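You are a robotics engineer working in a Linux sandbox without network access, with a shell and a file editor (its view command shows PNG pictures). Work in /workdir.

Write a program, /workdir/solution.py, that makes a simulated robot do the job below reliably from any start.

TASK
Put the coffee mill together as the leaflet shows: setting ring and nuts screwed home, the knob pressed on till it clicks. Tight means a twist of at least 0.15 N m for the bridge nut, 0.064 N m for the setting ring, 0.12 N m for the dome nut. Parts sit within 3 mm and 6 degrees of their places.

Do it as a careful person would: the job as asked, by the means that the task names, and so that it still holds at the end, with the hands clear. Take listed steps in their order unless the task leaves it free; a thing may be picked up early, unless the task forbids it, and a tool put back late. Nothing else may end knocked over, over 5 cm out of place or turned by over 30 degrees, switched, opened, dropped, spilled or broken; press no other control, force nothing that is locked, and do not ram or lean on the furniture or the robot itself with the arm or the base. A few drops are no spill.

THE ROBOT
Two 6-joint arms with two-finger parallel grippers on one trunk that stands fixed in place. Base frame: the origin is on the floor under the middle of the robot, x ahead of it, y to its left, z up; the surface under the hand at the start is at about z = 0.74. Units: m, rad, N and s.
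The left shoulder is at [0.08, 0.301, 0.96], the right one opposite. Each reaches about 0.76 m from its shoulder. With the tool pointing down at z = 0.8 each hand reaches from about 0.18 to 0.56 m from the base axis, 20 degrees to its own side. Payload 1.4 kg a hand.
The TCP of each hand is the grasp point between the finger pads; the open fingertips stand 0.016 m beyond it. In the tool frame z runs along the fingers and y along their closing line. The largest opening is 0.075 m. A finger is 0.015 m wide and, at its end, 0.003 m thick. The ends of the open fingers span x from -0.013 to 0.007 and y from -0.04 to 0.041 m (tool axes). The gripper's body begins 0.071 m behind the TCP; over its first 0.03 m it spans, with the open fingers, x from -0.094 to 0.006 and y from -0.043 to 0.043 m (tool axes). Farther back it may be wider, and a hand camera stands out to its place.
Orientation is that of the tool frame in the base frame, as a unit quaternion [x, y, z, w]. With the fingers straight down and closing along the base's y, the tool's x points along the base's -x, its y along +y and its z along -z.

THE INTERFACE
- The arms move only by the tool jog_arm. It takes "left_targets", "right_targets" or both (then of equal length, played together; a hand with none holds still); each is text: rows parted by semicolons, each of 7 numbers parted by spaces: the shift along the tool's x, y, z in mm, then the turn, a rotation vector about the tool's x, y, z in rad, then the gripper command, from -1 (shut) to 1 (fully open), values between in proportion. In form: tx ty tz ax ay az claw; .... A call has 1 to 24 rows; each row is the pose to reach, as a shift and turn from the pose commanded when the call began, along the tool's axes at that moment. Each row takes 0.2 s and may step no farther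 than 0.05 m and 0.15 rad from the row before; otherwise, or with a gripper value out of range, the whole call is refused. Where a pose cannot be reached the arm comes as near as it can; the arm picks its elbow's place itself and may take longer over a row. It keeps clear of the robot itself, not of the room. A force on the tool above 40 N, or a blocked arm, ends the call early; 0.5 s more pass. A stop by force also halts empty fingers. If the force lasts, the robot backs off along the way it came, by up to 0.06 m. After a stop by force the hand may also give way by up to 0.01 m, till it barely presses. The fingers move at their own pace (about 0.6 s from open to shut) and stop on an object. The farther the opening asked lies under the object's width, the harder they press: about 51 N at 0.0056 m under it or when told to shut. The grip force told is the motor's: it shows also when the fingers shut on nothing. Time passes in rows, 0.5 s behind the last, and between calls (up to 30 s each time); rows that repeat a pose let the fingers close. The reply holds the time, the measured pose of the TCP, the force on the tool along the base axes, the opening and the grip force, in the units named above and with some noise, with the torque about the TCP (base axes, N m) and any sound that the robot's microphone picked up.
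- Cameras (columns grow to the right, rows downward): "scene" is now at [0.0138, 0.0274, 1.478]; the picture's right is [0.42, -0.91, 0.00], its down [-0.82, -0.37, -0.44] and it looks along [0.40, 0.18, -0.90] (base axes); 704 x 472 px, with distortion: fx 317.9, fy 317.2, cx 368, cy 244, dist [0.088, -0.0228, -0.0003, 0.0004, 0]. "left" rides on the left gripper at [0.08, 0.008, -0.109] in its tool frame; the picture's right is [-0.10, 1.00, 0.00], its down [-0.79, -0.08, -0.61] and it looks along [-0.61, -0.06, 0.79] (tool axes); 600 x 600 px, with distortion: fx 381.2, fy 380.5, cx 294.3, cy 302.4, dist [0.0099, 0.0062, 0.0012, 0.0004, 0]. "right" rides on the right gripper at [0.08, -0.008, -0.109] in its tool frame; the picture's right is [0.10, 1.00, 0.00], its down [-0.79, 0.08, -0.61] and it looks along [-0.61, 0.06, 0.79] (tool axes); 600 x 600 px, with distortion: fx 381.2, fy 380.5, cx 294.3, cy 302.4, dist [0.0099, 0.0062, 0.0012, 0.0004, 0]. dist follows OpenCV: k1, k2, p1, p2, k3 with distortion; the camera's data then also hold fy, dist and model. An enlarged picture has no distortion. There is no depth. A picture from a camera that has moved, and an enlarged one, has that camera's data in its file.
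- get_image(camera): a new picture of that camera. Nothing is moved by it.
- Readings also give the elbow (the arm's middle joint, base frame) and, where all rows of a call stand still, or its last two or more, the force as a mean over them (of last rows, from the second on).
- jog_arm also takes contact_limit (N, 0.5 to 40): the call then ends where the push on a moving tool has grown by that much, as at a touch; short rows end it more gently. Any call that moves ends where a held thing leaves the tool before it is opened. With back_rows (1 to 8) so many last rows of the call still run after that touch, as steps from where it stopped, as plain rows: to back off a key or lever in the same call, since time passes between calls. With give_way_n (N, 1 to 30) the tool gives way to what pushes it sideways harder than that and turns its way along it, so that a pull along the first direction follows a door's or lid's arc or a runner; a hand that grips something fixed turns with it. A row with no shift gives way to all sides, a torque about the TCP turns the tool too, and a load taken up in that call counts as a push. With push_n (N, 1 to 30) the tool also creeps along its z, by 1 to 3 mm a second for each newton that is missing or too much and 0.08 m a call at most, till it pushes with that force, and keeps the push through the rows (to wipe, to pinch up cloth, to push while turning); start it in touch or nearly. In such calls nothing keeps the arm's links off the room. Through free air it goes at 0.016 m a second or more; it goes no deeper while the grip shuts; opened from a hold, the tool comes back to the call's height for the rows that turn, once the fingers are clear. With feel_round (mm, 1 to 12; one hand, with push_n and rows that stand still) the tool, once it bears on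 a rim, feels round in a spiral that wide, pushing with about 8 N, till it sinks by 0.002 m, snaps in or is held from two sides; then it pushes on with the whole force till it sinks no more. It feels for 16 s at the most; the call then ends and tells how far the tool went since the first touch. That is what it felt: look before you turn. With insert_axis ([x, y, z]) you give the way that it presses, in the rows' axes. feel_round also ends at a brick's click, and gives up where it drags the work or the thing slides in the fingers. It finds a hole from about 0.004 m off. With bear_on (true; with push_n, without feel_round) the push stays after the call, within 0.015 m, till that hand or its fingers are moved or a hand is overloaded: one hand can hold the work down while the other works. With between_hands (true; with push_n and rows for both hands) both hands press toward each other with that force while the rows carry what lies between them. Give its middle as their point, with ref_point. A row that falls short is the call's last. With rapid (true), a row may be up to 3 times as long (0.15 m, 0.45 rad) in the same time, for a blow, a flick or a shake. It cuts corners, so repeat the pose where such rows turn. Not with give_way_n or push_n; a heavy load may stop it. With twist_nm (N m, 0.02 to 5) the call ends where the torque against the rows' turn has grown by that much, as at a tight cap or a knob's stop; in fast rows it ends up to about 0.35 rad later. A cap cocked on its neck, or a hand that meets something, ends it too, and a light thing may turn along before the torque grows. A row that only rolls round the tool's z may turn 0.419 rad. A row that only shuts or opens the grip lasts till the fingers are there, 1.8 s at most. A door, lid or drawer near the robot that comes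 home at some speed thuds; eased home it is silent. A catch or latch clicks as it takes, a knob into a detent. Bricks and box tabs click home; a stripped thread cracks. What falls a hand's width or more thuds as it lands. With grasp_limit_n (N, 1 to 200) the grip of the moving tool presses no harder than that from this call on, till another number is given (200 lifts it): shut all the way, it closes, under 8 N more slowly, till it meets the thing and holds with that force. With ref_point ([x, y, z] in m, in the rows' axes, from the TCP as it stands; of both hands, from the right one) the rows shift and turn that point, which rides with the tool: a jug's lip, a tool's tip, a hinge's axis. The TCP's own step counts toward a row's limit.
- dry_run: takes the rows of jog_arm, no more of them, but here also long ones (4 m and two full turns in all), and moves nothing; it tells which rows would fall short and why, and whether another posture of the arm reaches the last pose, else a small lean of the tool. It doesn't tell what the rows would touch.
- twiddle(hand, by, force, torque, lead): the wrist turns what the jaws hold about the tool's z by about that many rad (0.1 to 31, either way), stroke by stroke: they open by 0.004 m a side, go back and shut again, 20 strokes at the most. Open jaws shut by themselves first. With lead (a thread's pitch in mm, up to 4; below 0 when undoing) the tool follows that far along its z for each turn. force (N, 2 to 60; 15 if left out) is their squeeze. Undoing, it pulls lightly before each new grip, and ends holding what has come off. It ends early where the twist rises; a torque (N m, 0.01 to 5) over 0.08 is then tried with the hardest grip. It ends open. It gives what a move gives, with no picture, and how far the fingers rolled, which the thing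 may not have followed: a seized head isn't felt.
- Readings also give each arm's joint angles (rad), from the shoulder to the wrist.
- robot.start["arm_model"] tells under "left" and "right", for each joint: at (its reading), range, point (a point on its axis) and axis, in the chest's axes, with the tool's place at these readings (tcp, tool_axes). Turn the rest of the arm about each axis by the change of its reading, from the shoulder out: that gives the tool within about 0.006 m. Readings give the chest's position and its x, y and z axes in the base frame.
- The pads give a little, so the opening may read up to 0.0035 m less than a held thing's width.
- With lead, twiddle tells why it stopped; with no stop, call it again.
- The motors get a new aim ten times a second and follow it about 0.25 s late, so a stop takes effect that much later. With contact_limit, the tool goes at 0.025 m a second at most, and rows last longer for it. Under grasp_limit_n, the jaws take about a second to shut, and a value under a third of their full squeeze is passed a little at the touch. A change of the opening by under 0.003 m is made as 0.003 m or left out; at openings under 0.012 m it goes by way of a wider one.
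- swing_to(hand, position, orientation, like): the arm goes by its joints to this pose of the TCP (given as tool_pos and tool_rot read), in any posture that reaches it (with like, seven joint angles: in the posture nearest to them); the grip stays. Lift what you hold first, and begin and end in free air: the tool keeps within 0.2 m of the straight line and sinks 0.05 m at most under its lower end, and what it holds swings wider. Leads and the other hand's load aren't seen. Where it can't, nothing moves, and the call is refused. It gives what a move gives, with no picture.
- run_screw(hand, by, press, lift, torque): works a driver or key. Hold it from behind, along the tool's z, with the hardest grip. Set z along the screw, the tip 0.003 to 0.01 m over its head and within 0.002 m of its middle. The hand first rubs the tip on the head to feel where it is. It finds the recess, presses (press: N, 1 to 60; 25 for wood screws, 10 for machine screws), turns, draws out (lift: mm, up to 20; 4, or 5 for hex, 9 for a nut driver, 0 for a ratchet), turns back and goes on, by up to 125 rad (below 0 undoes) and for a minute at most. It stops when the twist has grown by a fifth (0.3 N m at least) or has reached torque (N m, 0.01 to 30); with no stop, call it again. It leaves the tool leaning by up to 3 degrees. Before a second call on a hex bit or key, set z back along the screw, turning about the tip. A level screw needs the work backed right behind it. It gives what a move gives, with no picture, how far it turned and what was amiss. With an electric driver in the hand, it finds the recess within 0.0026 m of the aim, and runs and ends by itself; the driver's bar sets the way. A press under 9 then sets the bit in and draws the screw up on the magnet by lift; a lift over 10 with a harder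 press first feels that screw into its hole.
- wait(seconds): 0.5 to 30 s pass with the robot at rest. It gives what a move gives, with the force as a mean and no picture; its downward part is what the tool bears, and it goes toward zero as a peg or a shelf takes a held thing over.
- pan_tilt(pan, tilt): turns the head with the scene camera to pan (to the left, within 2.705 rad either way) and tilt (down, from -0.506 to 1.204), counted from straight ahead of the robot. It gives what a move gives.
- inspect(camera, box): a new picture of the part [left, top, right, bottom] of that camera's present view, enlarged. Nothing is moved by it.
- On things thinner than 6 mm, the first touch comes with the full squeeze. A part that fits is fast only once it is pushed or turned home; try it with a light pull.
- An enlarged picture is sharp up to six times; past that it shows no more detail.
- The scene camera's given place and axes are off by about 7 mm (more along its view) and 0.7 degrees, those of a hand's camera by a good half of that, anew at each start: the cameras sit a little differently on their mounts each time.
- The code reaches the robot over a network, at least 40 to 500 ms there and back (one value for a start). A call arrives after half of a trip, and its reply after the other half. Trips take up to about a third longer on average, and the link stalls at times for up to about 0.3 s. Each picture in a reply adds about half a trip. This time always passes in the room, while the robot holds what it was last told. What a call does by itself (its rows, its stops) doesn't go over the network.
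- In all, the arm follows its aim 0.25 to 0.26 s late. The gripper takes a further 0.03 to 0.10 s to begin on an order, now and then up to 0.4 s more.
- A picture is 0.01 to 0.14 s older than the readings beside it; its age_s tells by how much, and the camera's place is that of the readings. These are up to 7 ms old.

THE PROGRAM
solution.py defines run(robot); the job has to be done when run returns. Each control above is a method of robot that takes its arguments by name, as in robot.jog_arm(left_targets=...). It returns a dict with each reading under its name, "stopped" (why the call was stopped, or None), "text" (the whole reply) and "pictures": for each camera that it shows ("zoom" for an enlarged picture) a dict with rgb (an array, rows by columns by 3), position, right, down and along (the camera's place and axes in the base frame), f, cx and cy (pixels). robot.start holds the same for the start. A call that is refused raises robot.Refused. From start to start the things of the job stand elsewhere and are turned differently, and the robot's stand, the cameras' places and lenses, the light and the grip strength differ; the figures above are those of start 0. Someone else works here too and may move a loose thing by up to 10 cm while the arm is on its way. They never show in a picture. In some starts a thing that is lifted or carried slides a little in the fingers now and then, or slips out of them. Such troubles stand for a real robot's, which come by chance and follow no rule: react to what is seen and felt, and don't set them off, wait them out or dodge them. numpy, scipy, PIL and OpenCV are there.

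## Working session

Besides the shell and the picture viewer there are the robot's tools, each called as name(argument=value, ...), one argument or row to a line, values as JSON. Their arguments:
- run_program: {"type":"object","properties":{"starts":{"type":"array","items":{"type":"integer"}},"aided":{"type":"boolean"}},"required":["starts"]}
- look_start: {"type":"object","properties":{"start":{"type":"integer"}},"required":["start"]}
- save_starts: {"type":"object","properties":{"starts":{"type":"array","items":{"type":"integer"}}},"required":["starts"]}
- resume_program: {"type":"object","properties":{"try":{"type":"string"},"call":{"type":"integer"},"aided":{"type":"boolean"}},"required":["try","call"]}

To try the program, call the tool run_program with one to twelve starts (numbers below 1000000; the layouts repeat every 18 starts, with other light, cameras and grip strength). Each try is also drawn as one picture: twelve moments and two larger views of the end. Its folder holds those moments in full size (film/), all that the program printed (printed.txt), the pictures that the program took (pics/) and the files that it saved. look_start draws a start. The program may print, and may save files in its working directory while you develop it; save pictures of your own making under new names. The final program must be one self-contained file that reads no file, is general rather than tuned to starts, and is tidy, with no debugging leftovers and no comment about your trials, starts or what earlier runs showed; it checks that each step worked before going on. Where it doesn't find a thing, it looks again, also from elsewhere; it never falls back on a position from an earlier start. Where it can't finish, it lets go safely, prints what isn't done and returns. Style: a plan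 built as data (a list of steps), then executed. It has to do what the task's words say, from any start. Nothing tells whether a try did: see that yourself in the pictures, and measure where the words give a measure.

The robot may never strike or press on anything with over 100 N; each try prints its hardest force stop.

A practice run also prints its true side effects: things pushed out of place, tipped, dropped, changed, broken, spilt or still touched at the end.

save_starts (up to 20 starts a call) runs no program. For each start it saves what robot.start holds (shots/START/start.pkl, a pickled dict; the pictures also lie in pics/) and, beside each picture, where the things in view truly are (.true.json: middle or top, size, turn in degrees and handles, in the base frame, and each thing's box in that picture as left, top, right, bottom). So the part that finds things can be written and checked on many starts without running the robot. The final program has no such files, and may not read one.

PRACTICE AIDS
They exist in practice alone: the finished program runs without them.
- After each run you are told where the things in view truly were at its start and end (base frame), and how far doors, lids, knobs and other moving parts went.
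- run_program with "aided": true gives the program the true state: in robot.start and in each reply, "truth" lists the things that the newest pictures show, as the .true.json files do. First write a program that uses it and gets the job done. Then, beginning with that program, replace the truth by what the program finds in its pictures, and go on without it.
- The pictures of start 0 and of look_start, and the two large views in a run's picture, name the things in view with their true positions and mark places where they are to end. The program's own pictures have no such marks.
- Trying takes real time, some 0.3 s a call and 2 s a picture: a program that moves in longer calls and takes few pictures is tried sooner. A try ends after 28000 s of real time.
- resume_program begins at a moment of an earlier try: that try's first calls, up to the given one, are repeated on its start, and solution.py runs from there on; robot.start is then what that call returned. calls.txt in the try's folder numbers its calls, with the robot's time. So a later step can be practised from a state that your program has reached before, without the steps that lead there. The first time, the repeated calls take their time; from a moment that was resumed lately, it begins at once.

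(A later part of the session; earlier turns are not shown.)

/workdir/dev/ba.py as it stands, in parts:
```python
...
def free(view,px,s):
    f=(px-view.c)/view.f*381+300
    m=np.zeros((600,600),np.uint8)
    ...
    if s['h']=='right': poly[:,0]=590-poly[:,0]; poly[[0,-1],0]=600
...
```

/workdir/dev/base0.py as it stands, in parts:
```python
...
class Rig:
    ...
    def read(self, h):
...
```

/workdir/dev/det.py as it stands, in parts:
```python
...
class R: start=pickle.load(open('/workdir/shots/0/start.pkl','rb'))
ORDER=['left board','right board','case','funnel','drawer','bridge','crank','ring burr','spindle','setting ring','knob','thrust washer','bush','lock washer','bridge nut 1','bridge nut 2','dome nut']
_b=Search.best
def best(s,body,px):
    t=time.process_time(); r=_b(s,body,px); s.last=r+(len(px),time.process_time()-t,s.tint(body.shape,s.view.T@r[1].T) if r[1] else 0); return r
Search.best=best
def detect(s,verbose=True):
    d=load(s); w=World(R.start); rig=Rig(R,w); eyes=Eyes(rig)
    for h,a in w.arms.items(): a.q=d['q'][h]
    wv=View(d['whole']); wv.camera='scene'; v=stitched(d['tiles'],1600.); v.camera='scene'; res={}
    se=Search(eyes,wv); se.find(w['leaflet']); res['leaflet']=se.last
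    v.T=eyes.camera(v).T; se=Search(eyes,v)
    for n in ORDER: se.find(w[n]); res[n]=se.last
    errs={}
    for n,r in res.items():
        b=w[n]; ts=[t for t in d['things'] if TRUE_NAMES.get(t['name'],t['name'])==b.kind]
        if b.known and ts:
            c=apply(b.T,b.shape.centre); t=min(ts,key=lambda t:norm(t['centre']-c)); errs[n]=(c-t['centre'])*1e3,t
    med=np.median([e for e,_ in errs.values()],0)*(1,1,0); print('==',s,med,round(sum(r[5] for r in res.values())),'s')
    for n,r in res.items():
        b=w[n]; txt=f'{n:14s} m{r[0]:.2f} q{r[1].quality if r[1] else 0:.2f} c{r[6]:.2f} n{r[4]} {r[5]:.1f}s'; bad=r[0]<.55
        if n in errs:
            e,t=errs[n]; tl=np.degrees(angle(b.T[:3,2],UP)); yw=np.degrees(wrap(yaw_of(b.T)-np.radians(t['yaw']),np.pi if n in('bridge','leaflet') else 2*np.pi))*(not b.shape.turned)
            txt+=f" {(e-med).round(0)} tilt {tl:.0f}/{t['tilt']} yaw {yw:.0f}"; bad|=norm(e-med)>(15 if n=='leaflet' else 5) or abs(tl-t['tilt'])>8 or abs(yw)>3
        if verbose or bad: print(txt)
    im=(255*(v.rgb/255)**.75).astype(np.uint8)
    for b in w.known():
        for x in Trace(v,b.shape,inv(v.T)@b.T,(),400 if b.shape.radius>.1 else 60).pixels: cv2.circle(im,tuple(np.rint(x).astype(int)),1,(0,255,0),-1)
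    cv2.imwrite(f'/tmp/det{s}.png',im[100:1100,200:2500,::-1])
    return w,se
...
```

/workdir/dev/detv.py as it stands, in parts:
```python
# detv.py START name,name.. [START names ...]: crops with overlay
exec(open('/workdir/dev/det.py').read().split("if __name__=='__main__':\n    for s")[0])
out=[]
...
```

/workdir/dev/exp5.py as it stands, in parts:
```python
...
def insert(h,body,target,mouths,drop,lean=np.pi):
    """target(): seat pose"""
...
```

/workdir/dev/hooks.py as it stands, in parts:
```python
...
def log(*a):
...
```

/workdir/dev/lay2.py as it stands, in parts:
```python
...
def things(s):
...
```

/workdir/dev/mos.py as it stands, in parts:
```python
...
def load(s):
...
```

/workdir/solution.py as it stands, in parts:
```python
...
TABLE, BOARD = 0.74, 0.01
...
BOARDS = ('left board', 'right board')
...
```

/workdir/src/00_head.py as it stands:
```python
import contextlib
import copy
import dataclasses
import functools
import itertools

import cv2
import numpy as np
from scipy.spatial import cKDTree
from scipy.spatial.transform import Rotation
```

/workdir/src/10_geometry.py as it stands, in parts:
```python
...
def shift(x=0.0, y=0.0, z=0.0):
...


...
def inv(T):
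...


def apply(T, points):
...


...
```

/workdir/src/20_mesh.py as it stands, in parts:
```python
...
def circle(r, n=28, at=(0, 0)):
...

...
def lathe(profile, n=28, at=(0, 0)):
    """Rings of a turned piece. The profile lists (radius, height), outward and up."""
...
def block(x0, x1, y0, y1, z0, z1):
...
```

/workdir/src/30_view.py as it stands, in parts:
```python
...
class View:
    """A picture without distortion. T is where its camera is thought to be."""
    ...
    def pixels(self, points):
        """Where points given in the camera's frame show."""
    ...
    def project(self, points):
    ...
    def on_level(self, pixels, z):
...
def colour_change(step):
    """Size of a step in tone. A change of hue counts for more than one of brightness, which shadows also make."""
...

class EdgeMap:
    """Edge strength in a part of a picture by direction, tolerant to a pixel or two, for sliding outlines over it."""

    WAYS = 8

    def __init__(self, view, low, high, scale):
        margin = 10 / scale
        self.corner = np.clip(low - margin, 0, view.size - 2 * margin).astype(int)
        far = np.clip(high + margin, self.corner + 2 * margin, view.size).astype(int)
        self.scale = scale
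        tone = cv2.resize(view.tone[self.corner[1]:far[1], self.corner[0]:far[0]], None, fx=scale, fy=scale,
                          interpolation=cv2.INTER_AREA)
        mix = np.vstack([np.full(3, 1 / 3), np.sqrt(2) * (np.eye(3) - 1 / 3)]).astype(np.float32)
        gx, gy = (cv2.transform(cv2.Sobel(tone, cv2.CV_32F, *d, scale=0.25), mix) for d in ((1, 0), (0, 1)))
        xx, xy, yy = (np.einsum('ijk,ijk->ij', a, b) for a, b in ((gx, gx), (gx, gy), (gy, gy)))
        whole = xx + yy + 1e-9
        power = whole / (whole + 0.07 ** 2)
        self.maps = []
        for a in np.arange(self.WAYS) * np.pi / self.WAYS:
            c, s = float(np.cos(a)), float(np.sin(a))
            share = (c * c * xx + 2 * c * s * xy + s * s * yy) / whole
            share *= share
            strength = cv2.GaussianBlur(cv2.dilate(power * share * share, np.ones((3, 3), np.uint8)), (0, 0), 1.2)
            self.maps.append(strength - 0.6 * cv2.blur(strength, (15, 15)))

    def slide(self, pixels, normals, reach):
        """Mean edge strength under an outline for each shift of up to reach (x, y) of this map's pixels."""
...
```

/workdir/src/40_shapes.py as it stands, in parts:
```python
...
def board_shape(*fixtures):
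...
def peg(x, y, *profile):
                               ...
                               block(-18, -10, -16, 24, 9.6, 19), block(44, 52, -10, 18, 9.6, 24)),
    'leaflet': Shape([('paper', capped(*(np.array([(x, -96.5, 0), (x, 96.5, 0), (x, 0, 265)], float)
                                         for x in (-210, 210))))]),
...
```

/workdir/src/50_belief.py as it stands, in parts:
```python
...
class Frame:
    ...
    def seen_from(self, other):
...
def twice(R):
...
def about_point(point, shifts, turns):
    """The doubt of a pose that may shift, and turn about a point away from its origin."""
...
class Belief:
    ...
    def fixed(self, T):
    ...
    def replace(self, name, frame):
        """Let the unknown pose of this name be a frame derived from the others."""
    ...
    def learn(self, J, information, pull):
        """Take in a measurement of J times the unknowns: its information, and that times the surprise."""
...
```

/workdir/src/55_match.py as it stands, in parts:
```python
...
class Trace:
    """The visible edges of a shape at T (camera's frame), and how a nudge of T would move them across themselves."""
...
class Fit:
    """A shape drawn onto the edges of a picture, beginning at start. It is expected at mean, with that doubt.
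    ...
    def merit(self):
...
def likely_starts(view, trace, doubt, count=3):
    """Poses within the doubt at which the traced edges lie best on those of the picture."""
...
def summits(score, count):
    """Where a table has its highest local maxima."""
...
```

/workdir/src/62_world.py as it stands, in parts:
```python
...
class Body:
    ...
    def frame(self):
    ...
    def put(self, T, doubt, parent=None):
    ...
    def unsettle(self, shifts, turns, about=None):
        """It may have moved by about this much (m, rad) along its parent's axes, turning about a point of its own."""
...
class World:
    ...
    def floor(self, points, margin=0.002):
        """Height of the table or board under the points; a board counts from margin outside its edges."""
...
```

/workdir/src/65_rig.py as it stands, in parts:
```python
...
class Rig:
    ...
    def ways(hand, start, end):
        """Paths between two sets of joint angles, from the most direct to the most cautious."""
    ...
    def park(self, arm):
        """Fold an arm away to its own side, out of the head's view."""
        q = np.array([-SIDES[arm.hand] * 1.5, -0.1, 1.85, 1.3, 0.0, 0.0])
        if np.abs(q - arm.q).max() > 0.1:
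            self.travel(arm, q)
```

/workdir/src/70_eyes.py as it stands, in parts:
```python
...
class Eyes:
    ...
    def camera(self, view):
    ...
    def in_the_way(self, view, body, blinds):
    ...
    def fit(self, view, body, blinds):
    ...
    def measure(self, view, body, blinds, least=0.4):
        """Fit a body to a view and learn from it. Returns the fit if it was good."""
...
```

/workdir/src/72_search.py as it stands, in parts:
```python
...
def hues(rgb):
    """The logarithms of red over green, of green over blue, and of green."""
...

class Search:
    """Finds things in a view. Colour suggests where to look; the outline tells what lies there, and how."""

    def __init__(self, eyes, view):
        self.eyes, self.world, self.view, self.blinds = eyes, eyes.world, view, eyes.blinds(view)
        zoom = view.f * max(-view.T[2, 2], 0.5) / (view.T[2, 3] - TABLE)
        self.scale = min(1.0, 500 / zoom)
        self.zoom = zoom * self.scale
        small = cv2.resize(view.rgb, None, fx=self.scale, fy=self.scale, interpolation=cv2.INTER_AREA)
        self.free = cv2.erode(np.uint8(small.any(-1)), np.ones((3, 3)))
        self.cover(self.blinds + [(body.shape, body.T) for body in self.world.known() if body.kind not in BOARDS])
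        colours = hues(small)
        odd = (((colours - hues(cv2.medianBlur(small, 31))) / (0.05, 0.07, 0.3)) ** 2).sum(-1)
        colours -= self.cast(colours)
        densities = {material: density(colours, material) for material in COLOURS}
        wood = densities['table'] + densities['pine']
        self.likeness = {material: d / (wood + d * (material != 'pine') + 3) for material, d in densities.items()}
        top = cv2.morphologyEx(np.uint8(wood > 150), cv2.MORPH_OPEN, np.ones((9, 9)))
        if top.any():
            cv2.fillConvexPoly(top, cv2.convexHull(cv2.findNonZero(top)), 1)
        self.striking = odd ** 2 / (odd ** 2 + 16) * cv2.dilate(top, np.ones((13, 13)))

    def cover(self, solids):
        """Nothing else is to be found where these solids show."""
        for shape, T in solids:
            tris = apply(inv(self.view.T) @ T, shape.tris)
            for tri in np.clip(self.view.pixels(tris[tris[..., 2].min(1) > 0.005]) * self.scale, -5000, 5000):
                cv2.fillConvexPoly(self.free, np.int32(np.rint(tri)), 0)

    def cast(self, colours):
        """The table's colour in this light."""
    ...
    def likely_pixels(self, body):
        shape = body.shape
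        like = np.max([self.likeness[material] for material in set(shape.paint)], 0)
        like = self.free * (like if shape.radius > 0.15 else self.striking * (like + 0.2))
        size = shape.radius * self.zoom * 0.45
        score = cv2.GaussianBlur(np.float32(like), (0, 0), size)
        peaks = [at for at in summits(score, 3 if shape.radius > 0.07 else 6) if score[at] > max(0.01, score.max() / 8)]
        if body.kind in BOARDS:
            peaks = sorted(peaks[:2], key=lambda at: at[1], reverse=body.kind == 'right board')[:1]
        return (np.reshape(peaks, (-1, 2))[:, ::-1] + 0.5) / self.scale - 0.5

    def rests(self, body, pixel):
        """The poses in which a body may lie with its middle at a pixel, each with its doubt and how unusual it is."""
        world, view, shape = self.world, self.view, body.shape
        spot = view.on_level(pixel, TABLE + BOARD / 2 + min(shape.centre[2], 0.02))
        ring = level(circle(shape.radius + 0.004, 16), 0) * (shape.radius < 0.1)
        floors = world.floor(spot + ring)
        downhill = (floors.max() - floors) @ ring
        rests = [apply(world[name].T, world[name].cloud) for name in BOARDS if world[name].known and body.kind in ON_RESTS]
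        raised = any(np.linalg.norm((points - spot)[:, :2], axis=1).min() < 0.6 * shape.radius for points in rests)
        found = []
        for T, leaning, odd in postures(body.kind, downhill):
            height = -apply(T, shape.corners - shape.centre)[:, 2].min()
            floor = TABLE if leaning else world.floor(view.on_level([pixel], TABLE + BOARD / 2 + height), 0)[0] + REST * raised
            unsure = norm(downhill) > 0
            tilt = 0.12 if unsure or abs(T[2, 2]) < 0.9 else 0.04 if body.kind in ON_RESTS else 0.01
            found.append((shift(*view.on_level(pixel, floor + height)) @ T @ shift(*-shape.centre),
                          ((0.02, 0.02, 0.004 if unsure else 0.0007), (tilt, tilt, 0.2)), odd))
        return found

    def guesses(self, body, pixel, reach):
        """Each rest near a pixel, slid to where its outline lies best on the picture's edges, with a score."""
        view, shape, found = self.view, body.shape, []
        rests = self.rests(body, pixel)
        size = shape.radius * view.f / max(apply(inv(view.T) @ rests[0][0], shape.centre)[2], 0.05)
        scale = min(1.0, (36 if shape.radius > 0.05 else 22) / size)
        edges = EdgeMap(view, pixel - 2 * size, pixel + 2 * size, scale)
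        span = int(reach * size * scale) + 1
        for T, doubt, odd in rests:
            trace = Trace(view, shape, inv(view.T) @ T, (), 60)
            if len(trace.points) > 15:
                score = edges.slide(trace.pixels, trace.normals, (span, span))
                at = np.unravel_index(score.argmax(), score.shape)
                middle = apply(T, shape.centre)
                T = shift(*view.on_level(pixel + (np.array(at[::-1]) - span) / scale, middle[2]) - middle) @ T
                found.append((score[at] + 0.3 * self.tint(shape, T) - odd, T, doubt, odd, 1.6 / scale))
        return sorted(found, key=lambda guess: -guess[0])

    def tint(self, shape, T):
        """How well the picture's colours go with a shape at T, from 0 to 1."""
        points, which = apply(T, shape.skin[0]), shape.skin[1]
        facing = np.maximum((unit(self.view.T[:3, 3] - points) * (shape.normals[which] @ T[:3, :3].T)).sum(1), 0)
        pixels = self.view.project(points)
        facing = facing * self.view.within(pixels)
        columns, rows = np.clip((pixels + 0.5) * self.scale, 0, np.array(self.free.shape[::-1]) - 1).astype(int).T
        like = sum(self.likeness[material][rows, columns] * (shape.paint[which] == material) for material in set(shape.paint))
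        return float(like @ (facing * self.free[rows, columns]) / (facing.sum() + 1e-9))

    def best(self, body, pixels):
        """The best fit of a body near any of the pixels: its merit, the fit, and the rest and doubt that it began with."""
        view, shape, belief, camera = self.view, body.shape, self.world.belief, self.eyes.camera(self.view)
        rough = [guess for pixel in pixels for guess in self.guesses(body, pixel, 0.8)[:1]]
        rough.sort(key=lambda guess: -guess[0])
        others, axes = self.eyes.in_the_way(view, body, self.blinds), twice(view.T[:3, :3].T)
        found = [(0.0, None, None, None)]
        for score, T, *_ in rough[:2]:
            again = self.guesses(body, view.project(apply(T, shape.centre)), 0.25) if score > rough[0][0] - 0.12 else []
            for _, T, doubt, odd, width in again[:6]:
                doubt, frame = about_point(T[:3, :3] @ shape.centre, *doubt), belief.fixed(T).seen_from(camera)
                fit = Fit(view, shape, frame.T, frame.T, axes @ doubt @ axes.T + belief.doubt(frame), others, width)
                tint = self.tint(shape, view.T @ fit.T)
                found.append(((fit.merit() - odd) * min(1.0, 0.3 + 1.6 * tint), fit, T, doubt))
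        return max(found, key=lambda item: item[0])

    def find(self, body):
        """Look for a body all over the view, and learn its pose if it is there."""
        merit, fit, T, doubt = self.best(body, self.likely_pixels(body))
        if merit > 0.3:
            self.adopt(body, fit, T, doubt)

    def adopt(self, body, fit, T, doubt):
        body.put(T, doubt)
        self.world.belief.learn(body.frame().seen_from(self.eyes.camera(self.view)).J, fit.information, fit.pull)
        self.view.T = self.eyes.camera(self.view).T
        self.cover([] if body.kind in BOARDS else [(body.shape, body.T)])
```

View /tmp/m.png

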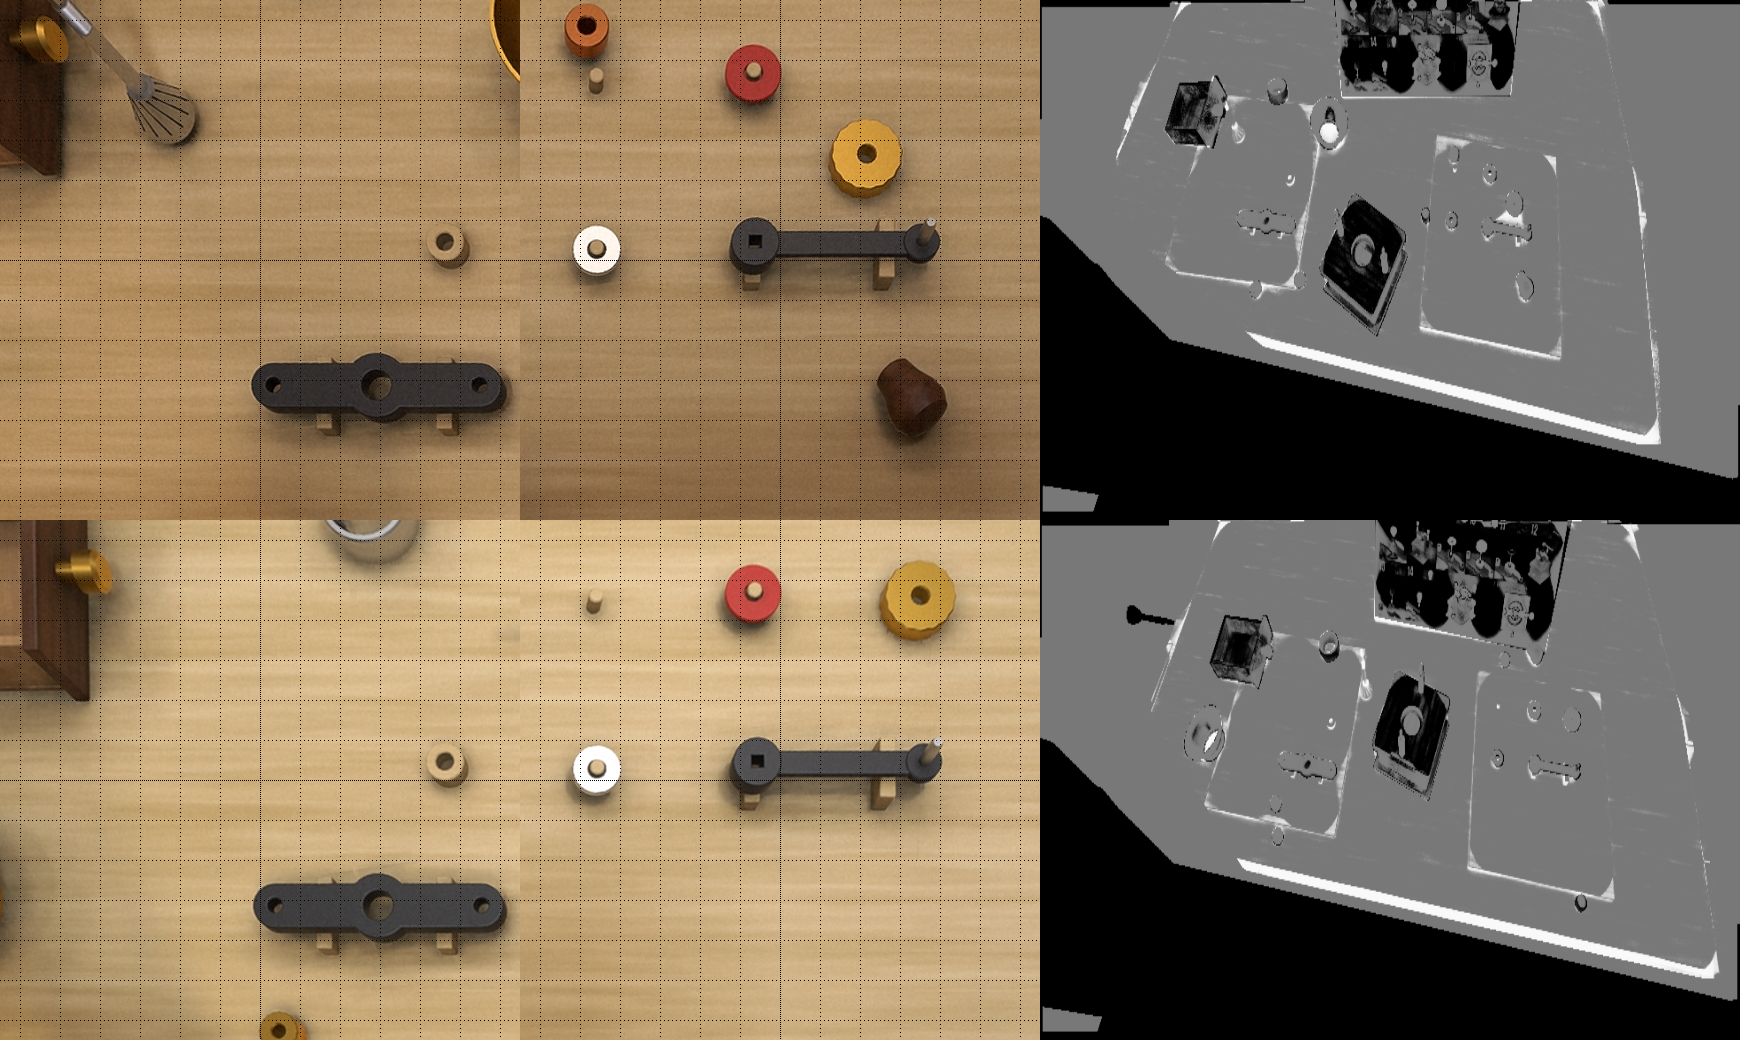

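```bash
cd /workdir && python3 - <<'E'
s=open('/workdir/src/40_shapes.py').read()
a=s.index("    'left board'"); b=s.index("    'leaflet'")
s=s[:a]+"""    'left board': board_shape(lathe([(9, 9.6), (9, 20), (4.5, 20), (4.5, 9.6)], 16, (92, 8)),
                              block(28, 36, -84, -48, 9.6, 19), block(88, 96, -84, -48, 9.6, 19)),
    'right board': board_shape(peg(-13.5, 92.5, (8, 9.6), (8, 19), (3.8, 19), (3.8, 23)),
                               peg(-92, 4.5, (8, 9.6), (8, 19), (3.8, 19), (3.8, 23)), peg(-92, 90, (3.5, 9.6), (3.5, 23)),
                               block(-18, -10, -10, 18, 9.6, 19), block(47, 55, -10, 18, 9.6, 24)),
"""+s[b:]
open('/workdir/src/40_shapes.py','w').write(s)
s=open('/workdir/src/30_view.py').read()
a=s.index("        mix = np.vstack"); b=s.index("        whole = xx + yy")
s=s[:a]+"        xx, xy, yy = gradients(tone)\n"+s[b:]
s=s.replace("class EdgeMap:",'''def gradients(tone):
    """The products xx, xy and yy of a picture's gradients, with hue weighted as in colour_change."""
    mix = np.vstack([np.full(3, 1 / 3), np.sqrt(2) * (np.eye(3) - 1 / 3)]).astype(np.float32)
    gx, gy = (cv2.transform(cv2.Sobel(tone, cv2.CV_32F, *d, scale=0.25), mix) for d in ((1, 0), (0, 1)))
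    return [np.einsum('ijk,ijk->ij', a, b) for a, b in ((gx, gx), (gx, gy), (gy, gy))]


class EdgeMap:''')
open('/workdir/src/30_view.py','w').write(s)
s=open('/workdir/src/72_search.py').read()
s=s.replace("        odd = (((colours - hues(cv2.medianBlur(small, 31))) / (0.05, 0.07, 0.3)) ** 2).sum(-1)\n","")
s=s.replace("        self.striking = odd ** 2 / (odd ** 2 + 16) * cv2.dilate(top, np.ones((13, 13)))\n","""        self.free &= cv2.dilate(top, np.ones((13, 13)))
        xx, xy, yy = gradients(np.log(np.float32(small) + 25))
        self.edginess = np.dstack([xx, xy, yy]) * ((xx + yy) / ((xx + yy) ** 2 + 0.13 ** 4))[..., None]
""")
a=s.index("        shape = body.shape\n        like"); b=s.index("        if body.kind in BOARDS:\n            peaks")
s=s[:a]+'''        """Where a body's colours gather and, unless it is large, edges run all ways."""
        shape = body.shape

        def gathered(values):
            return cv2.GaussianBlur(np.float32(values), (0, 0), np.sqrt(shape.area.sum()) * self.zoom / 6.5)

        score = gathered(self.free * np.max([self.likeness[material] for material in set(shape.paint)], 0))
        if body.kind not in FACING:
            xx, xy, yy = gathered(self.edginess * cv2.erode(self.free, np.ones((5, 5)))[..., None]).transpose(2, 0, 1)
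            score = (score + 0.05) * (xx + yy - np.hypot(xx - yy, 2 * xy))
        peaks = [at for at in summits(score, 4 if shape.radius > 0.07 else 8) if score[at] > score.max() / 20]
'''+s[b:]
open('/workdir/src/72_search.py','w').write(s)
E
python3 dev/det.py 108 109 110 111 112 113 114 115
```

```text
== 108 [ -8.79 -10.97  -0.  ] 7 s
left board     m0.39 q0.46 c0.63 n1 0.5s [ 0. -3.  1.] tilt 1/0 yaw 0
right board    m0.48 q0.70 c0.87 n1 0.2s
funnel         m0.71 q0.72 c0.77 n8 0.3s [ 1.  0. -5.] tilt 1/0 yaw 0
spindle        m0.47 q0.50 c0.81 n8 0.8s [ 190. -417.  -53.] tilt 94/0 yaw 0
== 109 [ 3.55  6.38 -0.  ] 6 s
case           m0.76 q0.76 c0.77 n4 0.5s [-0.  1. -1.] tilt 0/0 yaw -179
funnel         m0.17 q0.31 c0.20 n8 0.3s
bridge nut 2   m0.38 q0.48 c0.31 n8 0.3s [-1. -2.  0.] tilt 0/0 yaw 0
== 110 [ 8.5  -1.87 -0.  ] 6 s
drawer         m0.44 q0.45 c0.67 n4 0.4s [ 7.  3. -5.] tilt 7/9 yaw 0
ring burr      m0.62 q0.65 c0.56 n8 0.3s [ 7.  2. -6.] tilt 15/17 yaw -0
spindle        m0.44 q0.65 c0.24 n8 0.9s [ 3. -1. -1.] tilt 1/0 yaw 0
== 111 [ 3.55 -2.89 -0.  ] 6 s
bridge nut 1   m0.71 q0.71 c0.83 n8 0.2s [-1.  0.  1.] tilt 0/180 yaw 0
== 112 [-4.13 -0.81 -0.  ] 6 s
left board     m0.46 q0.57 c0.80 n1 0.2s [-2. -1.  1.] tilt 1/0 yaw -0
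drawer         m0.73 q0.73 c0.68 n4 0.3s [-0.  2. -7.] tilt 7/7 yaw 1
spindle        m0.41 q0.44 c0.87 n8 0.7s [ 171. -223.  -53.] tilt 93/0 yaw -0
== 113 [ 4.07  0.34 -0.  ] 6 s
case           m0.76 q0.77 c0.84 n4 0.4s [-0.  1. -1.] tilt 0/0 yaw -180
funnel         m0.54 q0.57 c0.76 n8 0.2s [-1.  2. -2.] tilt 14/13 yaw 0
ring burr      m0.79 q0.84 c0.60 n8 0.4s [ 4.  4. -7.] tilt 1/0 yaw -0
knob           m0.60 q0.63 c0.56 n8 0.3s [ 1. -0. -0.] tilt 71/83 yaw -0
== 114 [ 1.61 10.81 -0.  ] 6 s
leaflet        m0.52 q0.53 c0.58 n1 0.1s
left board     m0.55 q0.57 c0.71 n1 0.3s [-6. -1.  1.] tilt 0/0 yaw 1
funnel         m0.62 q0.76 c0.34 n8 0.2s [-7.  0. -2.] tilt 16/16 yaw 0
drawer         m0.75 q0.75 c0.65 n4 0.3s [-5.  2. -1.] tilt 0/0 yaw 0
ring burr      m0.81 q0.81 c0.59 n8 0.4s [  3.   6. -10.] tilt 0/0 yaw -0
spindle        m0.57 q0.60 c0.64 n8 0.6s [-9. -2.  0.] tilt 96/97 yaw -0
bridge nut 2   m0.74 q0.74 c0.89 n8 0.3s [-6. -1.  0.] tilt 0/0 yaw 0
== 115 [13.32 -1.6  -0.  ] 6 s
knob           m0.78 q0.81 c0.92 n8 0.3s [-5.  1.  1.] tilt 78/76 yaw 0
bush           m0.70 q0.71 c0.82 n8 0.3s [ 4. -7. -9.] tilt 4/0 yaw -0
dome nut       m0.82 q0.88 c0.58 n8 0.2s [  1.  -2. -12.] tilt 4/0 yaw 0
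```

```bash
cd /workdir && python3 - <<'E'
s=open('/workdir/src/72_search.py').read()
s=s.replace("world.floor(view.on_level([pixel], TABLE + BOARD / 2 + height), 0)[0]","world.floor(view.on_level([pixel], TABLE + BOARD + height))[0]")
s=s.replace("0.004 if unsure","0.005 if unsure")
s=s.replace("""        body.put(T, doubt)
        self.world.belief.learn(body.frame().seen_from(self.eyes.camera(self.view)).J, fit.information, fit.pull)
""","""        if body.kind == 'leaflet':
            return body.put(self.view.T @ fit.T, doubt)
        body.put(T, doubt)
        self.world.belief.learn(body.frame().seen_from(self.eyes.camera(self.view)).J, fit.information, fit.pull)
""")
s=s.replace("""                cv2.fillConvexPoly(self.free, np.int32(np.rint(tri)), 0)
""","""                cv2.fillConvexPoly(self.free, np.int32(np.rint(tri)), 0)
                cv2.polylines(self.free, [np.int32(np.rint(tri))], True, 0, 1 + int(0.08 * shape.radius * self.zoom))
""")
open('/workdir/src/72_search.py','w').write(s)
s=open('/workdir/src/65_rig.py').read()
s=s.replace("* 1.5, -0.1, 1.85, 1.3, 0.0, 0.0]","* 1.6, 0.35, 1.4, 1.3, 0.0, 0.0]")
open('/workdir/src/65_rig.py','w').write(s)
E
python3 dev/det.py 109 110 111 112 113 114 115; python3 dev/detv.py 108 'left board,right board,leaflet,case' 114 'left board,right board,leaflet,case' 110 drawer 113 funnel,knob| head -8; python3 -c "
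import pickle
for s in range(108,116): print([t for t in pickle.load(open(f'data/{s}.pkl','rb'))['things'] if 'leaf' in t['name']])"
```

```text
== 109 [-0.89  7.72 -0.  ] 6 s
case           m0.76 q0.77 c0.76 n4 0.4s [ 0.  1. -1.] tilt 0/0 yaw -179
funnel         m0.17 q0.23 c0.30 n8 0.2s
bridge nut 2   m0.21 q0.53 c0.06 n8 0.3s
== 110 [ 3.   -1.25 -0.  ] 5 s
drawer         m0.46 q0.47 c0.63 n4 0.3s [ 3. -4.  2.] tilt 6/9 yaw 2
ring burr      m0.61 q0.64 c0.53 n8 0.2s [ 6.  2. -6.] tilt 15/17 yaw -0
spindle        m0.37 q0.65 c0.17 n8 0.6s [ 2. -0. -1.] tilt 0/0 yaw 0
== 111 [-1.4  -1.38 -0.  ] 5 s
bridge nut 1   m0.71 q0.71 c0.83 n7 0.2s [-1. -0.  1.] tilt 0/180 yaw 0
== 112 [ 3.81 -0.56 -0.  ] 5 s
drawer         m0.72 q0.73 c0.68 n4 0.3s [-1.  2. -5.] tilt 7/7 yaw 0
ring burr      m0.83 q0.87 c0.57 n8 0.3s [ 3.  3. -7.] tilt 0/0 yaw 0
bridge nut 2   m0.51 q0.70 c0.27 n8 0.2s [-2. -2.  2.] tilt 0/0 yaw -0
== 113 [-2.1   0.43 -0.  ] 5 s
leaflet        m0.55 q0.57 c0.68 n1 0.1s
case           m0.77 q0.77 c0.83 n4 0.4s [ 0.  0. -1.] tilt 0/0 yaw -180
funnel         m0.53 q0.56 c0.77 n8 0.2s [-1.  2. -2.] tilt 14/13 yaw 0
ring burr      m0.80 q0.85 c0.60 n8 0.3s [ 4.  4. -7.] tilt 0/0 yaw -0
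knob           m0.30 q0.44 c0.25 n8 0.3s
== 114 [-6.37 10.75 -0.  ] 5 s
leaflet        m0.52 q0.53 c0.58 n1 0.1s
funnel         m0.35 q0.75 c0.12 n8 0.2s [-5. -0. -1.] tilt 16/16 yaw 0
spindle        m0.58 q0.61 c0.65 n8 0.6s [-7. -1. -0.] tilt 96/97 yaw -0
dome nut       m0.61 q0.62 c0.58 n8 0.2s [ 5. -3. -0.] tilt 0/0 yaw 0
== 115 [ 6.21 -2.35 -0.  ] 7 s
ring burr      m0.85 q0.90 c0.59 n8 0.4s [ 7.  2. -7.] tilt 0/0 yaw -0
dome nut       m0.91 q0.95 c0.61 n8 0.3s [ 2. -1. -9.] tilt 11/0 yaw 0
== 108 [ 0.54 -7.67 -0.  ] 6 s
left board     m0.53 q0.55 c0.63 n1 0.3s [-0.  0.  1.] tilt 0/0 yaw 0
spindle        m0.53 q0.70 c0.28 n8 0.6s [-0. -0. -0.] tilt 0/0 yaw -0
dome nut       m0.31 q0.35 c0.76 n8 0.3s [ 317. -329.    1.] tilt 90/0 yaw 0
== 114 [-6.37 10.75 -0.  ] 6 s
leaflet        m0.52 q0.53 c0.58 n1 0.1s
funnel         m0.35 q0.75 c0.12 n8 0.2s [-5. -0. -1.] tilt 16/16 yaw 0
spindle        m0.58 q0.61 c0.65 n8 0.6s [-7. -1. -0.] tilt 96/97 yaw -0
[]
[]
[]
[]
[]
[]
[]
[]
```

View /tmp/m.png

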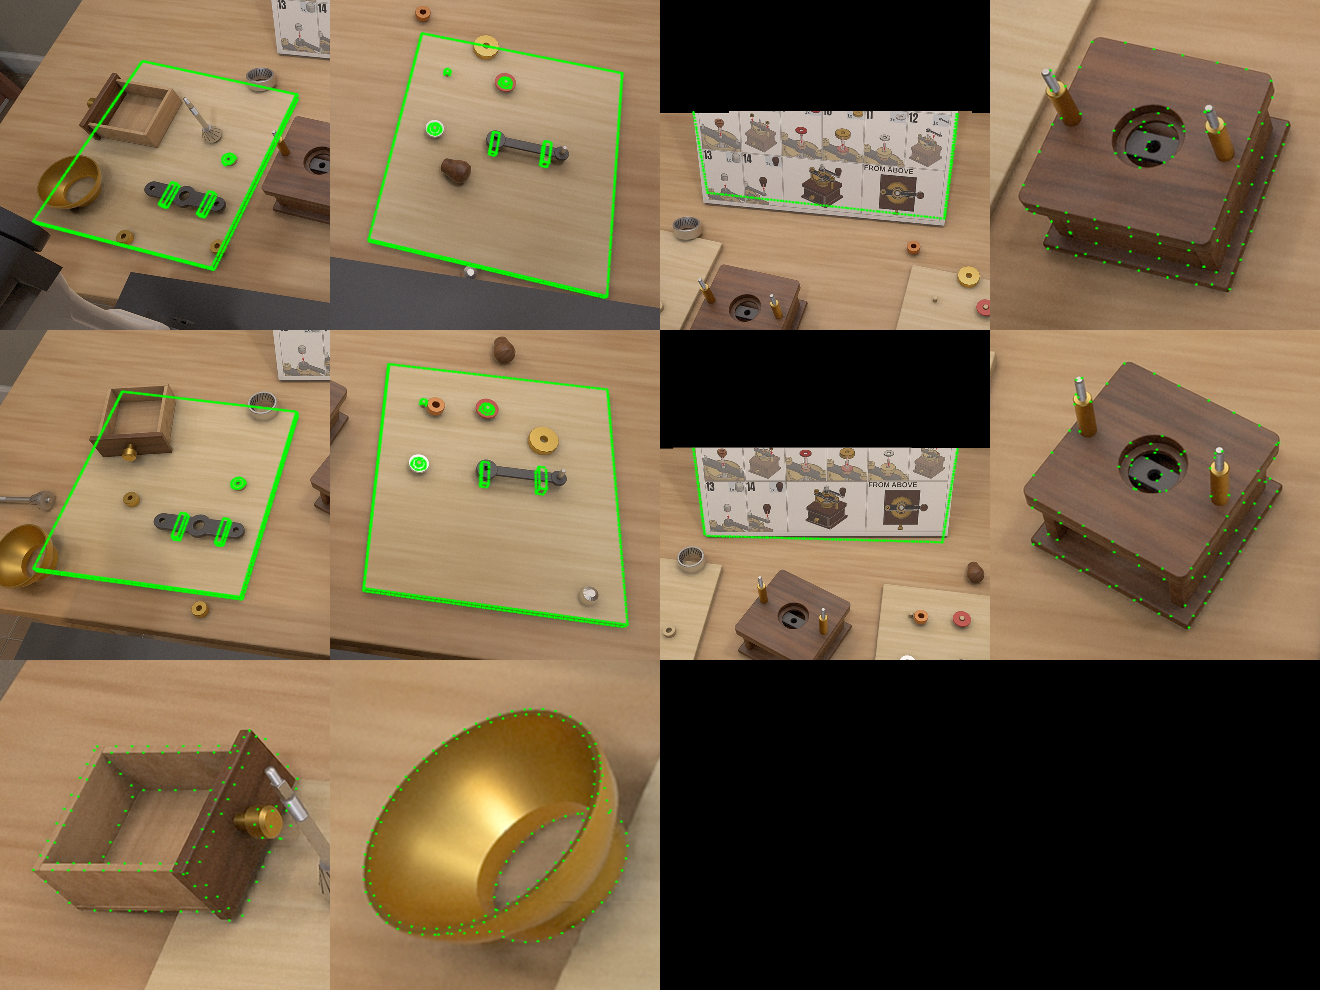

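```bash
cd /workdir && python3 - <<'E'
import sys; sys.path.insert(0,'dev')
from lay2 import things
print([(s,t) for s in range(18) for t in things(s) if 'leaf' in t['name']])
s=open('/workdir/src/72_search.py').read()
s=s.replace("                cv2.polylines(self.free, [np.int32(np.rint(tri))], True, 0, 1 + int(0.08 * shape.radius * self.zoom))\n","")
s=s.replace("        return float(like @ (facing * self.free[rows, columns]) / (facing.sum() + 1e-9))",
"        shown = facing * self.free[rows, columns]\n        return float(like @ shown / max(shown.sum(), 0.6 * facing.sum(), 1e-9))")
a=s.index("    def best("); b=s.index("    def find(")
s=s[:a]+'''    def best(self, body, pixels):
        """The best find of a body near any of the pixels."""
        view, shape, belief, camera = self.view, body.shape, self.world.belief, self.eyes.camera(self.view)
        others, axes = self.eyes.in_the_way(view, body, self.blinds), twice(view.T[:3, :3].T)

        def fitted(rest, start, width):
            frame = belief.fixed(rest.T).seen_from(camera)
            fit = Fit(view, shape, start, frame.T, axes @ rest.doubt(0.02) @ axes.T + belief.doubt(frame), others, width)
            colour = min(1.0, 0.25 + 5 * shape.radius + 1.6 * self.tint(shape, view.T @ fit.T))
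            return Find((fit.merit() - rest.odd) * colour, fit, rest)

        rough = sorted((guess for pixel in pixels for guess in self.guesses(body, pixel, 0.8)[:1]), key=first, reverse=True)
        finds = [fitted(rest, inv(view.T) @ rest.T, width) for score, near, _ in rough[:3] if score > rough[0][0] - 0.15
                 for _, rest, width in self.guesses(body, view.project(near.middle), 0.25)[:6]]
        best = max(finds, key=first, default=Find(0.0, None, None))
        if best.merit > 0.2:
            starts, width = likely_starts(view, best.fit.trace, axes @ best.rest.doubt(0.1 * shape.radius) @ axes.T / 6)
            best = max(best, *(fitted(best.rest, start, width) for start in starts), key=first)
        return best

'''+'''    def find(self, body):
        """Look for a body all over the view, and learn its pose if it is there."""
        find = self.best(body, self.likely_pixels(body))
        if find.merit > 0.45:
            self.adopt(body, find)

    def adopt(self, body, find):
        body.put(find.rest.T, find.rest.doubt(0.02))
        self.world.belief.learn(body.frame().seen_from(self.eyes.camera(self.view)).J, find.fit.information, find.fit.pull)
        self.view.T = self.eyes.camera(self.view).T
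        self.cover([] if body.kind in BOARDS else [(body.shape, body.T)])
'''
s=s.replace("class Search:",'''def first(item):
    return item[0]


@dataclasses.dataclass
class Rest:
    """A way in which a shape may lie; by how much its height and tilt may differ from that, and how unusual it is."""
    shape: Shape
    middle: np.ndarray
    turn: np.ndarray
    rise: float
    tilt: float
    odd: float

    @property
    def T(self):
        return shift(*self.middle) @ self.turn @ shift(*-self.shape.centre)

    def doubt(self, aside):
        return about_point(apply(self.turn, self.shape.centre), (aside, aside, self.rise), (self.tilt, self.tilt, 0.2))


Find = collections.namedtuple('Find', 'merit fit rest')


class Search:''')
s=s.replace('''        """The poses in which a body may lie with its middle at a pixel, each with its doubt and how unusual it is."""''','''        """The ways in which a body may lie with its middle at a pixel."""''')
s=s.replace("""            found.append((shift(*view.on_level(pixel, floor + height)) @ T @ shift(*-shape.centre),
                          ((0.02, 0.02, 0.005 if unsure else 0.0007), (tilt, tilt, 0.2)), odd))""","""            found.append(Rest(shape, view.on_level(pixel, floor + height), T, 0.005 if unsure else 0.0007, tilt, odd))""")
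a=s.index("        size = shape.radius * view.f"); b=s.index("    def tint(")
s=s[:a]+'''        size = shape.radius * view.f / max(apply(inv(view.T), rests[0].middle)[2], 0.05)
        scale = min(1.0, (36 if shape.radius > 0.05 else 22) / size)
        edges = EdgeMap(view, pixel - 2 * size, pixel + 2 * size, scale)
        span = int(reach * size * scale) + 1
        for rest in rests:
            trace = Trace(view, shape, inv(view.T) @ rest.T, (), 60)
            if len(trace.points) > 15:
                score = edges.slide(trace.pixels, trace.normals, (span, span))
                at = np.unravel_index(score.argmax(), score.shape)
                rest.middle = view.on_level(pixel + (np.array(at[::-1]) - span) / scale, rest.middle[2])
                found.append((score[at] + 0.3 * min(self.tint(shape, rest.T), 0.6) - rest.odd, rest, 1.6 / scale))
        return sorted(found, key=first, reverse=True)

'''+s[b:]
open('/workdir/src/72_search.py','w').write(s)
s=open('/workdir/src/00_head.py').read()
open('/workdir/src/00_head.py','w').write('import collections\n'+s)
s=open('/workdir/dev/det.py').read()
s=s.replace("s.last=r+(","s.last=tuple(r)+(0,")
s=s.replace("""    se=Search(eyes,wv); se.find(w['leaflet']); res['leaflet']=se.last
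    v.T=eyes.camera(v).T; se=Search(eyes,v)
""","""    se=Search(eyes,wv); se.find(w['leaflet']); res['leaflet']=se.last
    v.T=eyes.camera(v).T; w['leaflet'].unsettle((.01,.01,0),(.03,.03,.03)); f=eyes.measure(v,w['leaflet'],[]); f or print('leaflet not fitted'); se=Search(eyes,v)
""")
open('/workdir/dev/det.py','w').write(s)
E
cat > /tmp/v.py <<'E'
exec(open('/workdir/dev/det.py').read().split("if __name__=='__main__':\n    for s")[0])
out=[]
for s in (108,110,114):
    w,se=detect(s,False); v=View(load(s)['whole']); v.T=se.view.T; b=w['leaflet']
    tr=Trace(v,b.shape,inv(v.T)@b.T,(),60); c=(tr.pixels.min(0)+tr.pixels.max(0))/2; k=2.6
    M=np.c_[np.eye(2)*k,280-c*k]; im=cv2.warpAffine(v.rgb,M,(560,560),flags=cv2.INTER_CUBIC)
    for x in tr.pixels: cv2.circle(im,tuple(np.rint(((x-c)*k+280)*16).astype(int)),14,(0,255,0),-1,cv2.LINE_AA,4)
    out.append(im); print(b.T[:3])
cv2.imwrite('/tmp/m.png',np.hstack(out)[...,::-1])
E
python3 /tmp/v.py
```

```text
[(0, {'name': 'mill leaflet', 'centre': [0.691, 0.221, 0.873], 'size': [0.42, 0.193, 0.265], 'yaw': -88.0, 'tilt': 0, 'foot_top_z': [0.74, 1.005], 'box': [263, 374, 606, 613]})]
leaflet not fitted
== 108 [-8.58 -6.58 -0.  ] 9 s
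left board     m0.50 q0.57 c0.63 n1 0.3s [-0. -0.  1.] tilt 0/0 yaw 0
spindle        m0.47 q0.50 c0.84 n8 1.4s [ 191. -417.  -53.] tilt 90/0 yaw 0
[[ 0.03  1.    0.02  0.72]
 [-1.    0.03  0.01  0.21]
 [ 0.   -0.02  1.    0.74]]
== 110 [14.57 -1.17 -0.  ] 8 s
drawer         m0.65 q0.67 c0.68 n4 0.6s [ 6.  4. -3.] tilt 9/9 yaw -0
ring burr      m0.61 q0.64 c0.55 n8 0.4s [ 8.  3. -5.] tilt 14/17 yaw -0
[[ 0.17  0.98  0.1   0.74]
 [-0.99  0.17  0.02  0.09]
 [ 0.   -0.1   0.99  0.74]]
== 114 [ 9.84 10.18  0.  ] 7 s
left board     m0.54 q0.57 c0.70 n1 0.2s [-4.  0.  1.] tilt 1/0 yaw 1
funnel         m0.72 q0.76 c0.58 n8 0.2s [-6. -0. -2.] tilt 17/16 yaw 0
spindle        m0.58 q0.61 c0.63 n8 0.9s [-7. -1.  0.] tilt 96/97 yaw -0
bridge nut 1   m0.73 q0.73 c0.89 n8 0.5s [-5. -0.  0.] tilt 0/0 yaw 0
[[ 0.15  0.98  0.1   0.75]
 [-0.99  0.15  0.02  0.12]
 [ 0.   -0.1   1.    0.74]]
```

View /tmp/m.png

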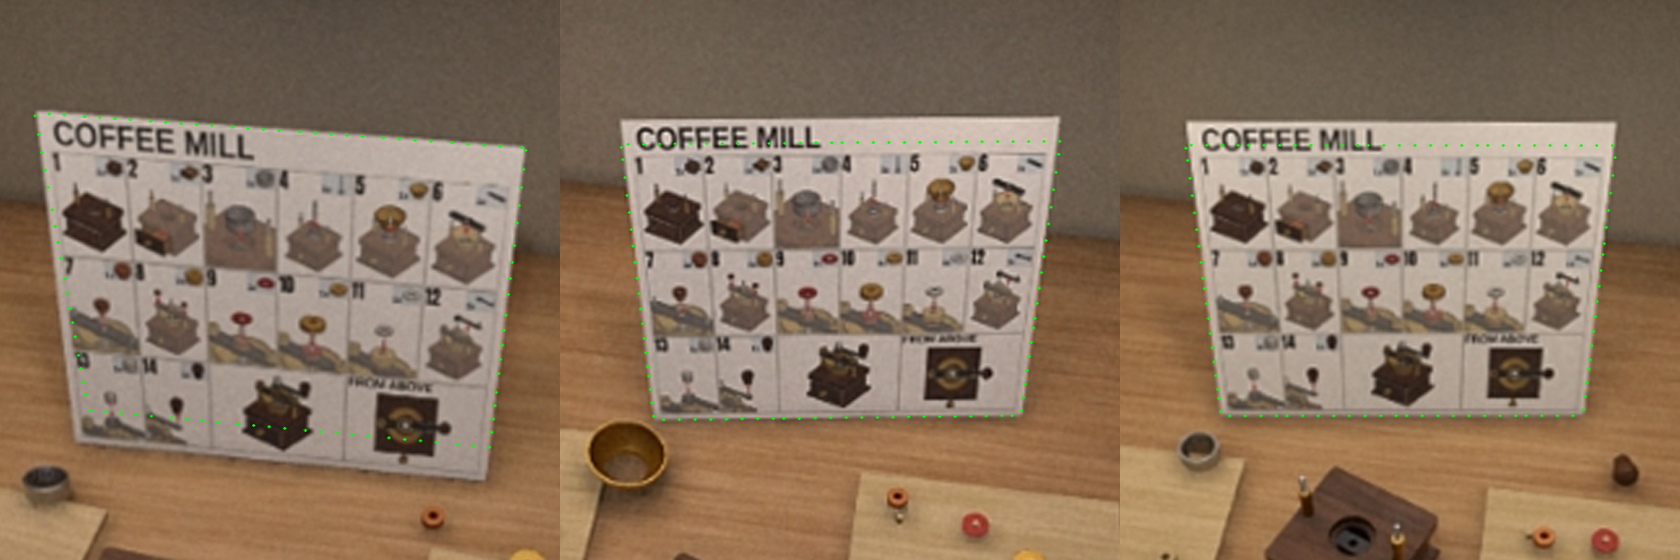

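```bash
cd /workdir && sed -i 's/(x, 0, 265)/(x, 50, 265)/' src/40_shapes.py && sed -i "s/w\['leaflet'\].unsettle((.01,.01,0),(.03,.03,.03)); f=eyes.measure(v,w\['leaflet'\],\[\]); f or print('leaflet not fitted')/f=eyes.measure(v,w['leaflet'],[]); print('leaflet',round(res['leaflet'][0],2),f and round(f.quality,2),w['leaflet'].T[2,:2])/" dev/det.py && python3 dev/det.py 108 109 110 111 112 113 114 115
```

```text
leaflet 0.95 0.97 [-0.  0.]
== 108 [-6.42 -7.68 -0.  ] 8 s
leaflet 0.95 0.98 [-0.01 -0.  ]
== 109 [-6.54  7.67 -0.  ] 8 s
funnel         m0.22 q0.31 c0.25 n8 0.5s
leaflet 0.95 0.98 [-0.  0.]
== 110 [-3.37 -0.76 -0.  ] 6 s
funnel         m0.88 q0.90 c0.76 n8 0.3s [ 3. -1. -4.] tilt 12/13 yaw -0
drawer         m0.66 q0.67 c0.68 n4 0.4s [ 5.  0. -2.] tilt 9/9 yaw -0
ring burr      m0.61 q0.64 c0.55 n8 0.4s [ 5.  0. -6.] tilt 16/17 yaw -0
leaflet 0.96 0.98 [ 0. -0.]
== 111 [-6.49 -0.83 -0.  ] 7 s
bridge nut 2   m0.70 q0.70 c0.84 n8 0.3s [-0.  0.  1.] tilt 0/180 yaw 0
leaflet 0.95 0.97 [-0. -0.]
== 112 [-4.08 -0.76 -0.  ] 6 s
drawer         m0.72 q0.73 c0.67 n4 0.3s [-0.  2. -6.] tilt 7/7 yaw 1
leaflet 0.94 0.94 [0. 0.]
== 113 [-10.14   1.93  -0.  ] 7 s
case           m0.77 q0.77 c0.83 n4 0.5s [ 1. -0. -1.] tilt 0/0 yaw -180
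funnel         m0.54 q0.57 c0.77 n8 0.2s [-0.  1. -2.] tilt 14/13 yaw 0
ring burr      m0.80 q0.85 c0.60 n8 0.4s [ 4.  3. -8.] tilt 0/0 yaw -0
knob           m0.60 q0.63 c0.94 n8 0.4s [-0.  1. -0.] tilt 71/83 yaw -0
dome nut       m0.67 q0.67 c0.60 n8 0.2s [ 3. -3. -3.] tilt 3/0 yaw 0
leaflet 0.95 0.97 [-0. -0.]
== 114 [-10.68  10.73  -0.  ] 7 s
left board     m0.56 q0.57 c0.70 n1 0.3s [-5. -1.  1.] tilt 1/0 yaw 1
funnel         m0.72 q0.75 c0.50 n8 0.2s [-6. -0. -1.] tilt 16/16 yaw 0
drawer         m0.75 q0.75 c0.67 n4 0.4s [-4.  2. -3.] tilt 1/0 yaw 0
ring burr      m0.77 q0.81 c0.61 n8 0.4s [ 0.  4. -7.] tilt 1/0 yaw -0
spindle        m0.58 q0.61 c0.62 n8 0.8s [-8. -2. -0.] tilt 97/97 yaw -0
bridge nut 1   m0.75 q0.75 c0.89 n8 0.5s [-6. -1.  0.] tilt 0/0 yaw 0
dome nut       m0.79 q0.79 c0.59 n8 0.3s [ 5. -3. -0.] tilt 0/0 yaw 0
leaflet 0.95 0.98 [-0.  0.]
== 115 [-1.19 -2.79 -0.  ] 7 s
ring burr      m0.85 q0.90 c0.58 n8 0.4s [ 6.  1. -8.] tilt 0/0 yaw -0
dome nut       m0.91 q0.95 c0.57 n8 0.2s [ 3. -1. -9.] tilt 11/0 yaw 0
```

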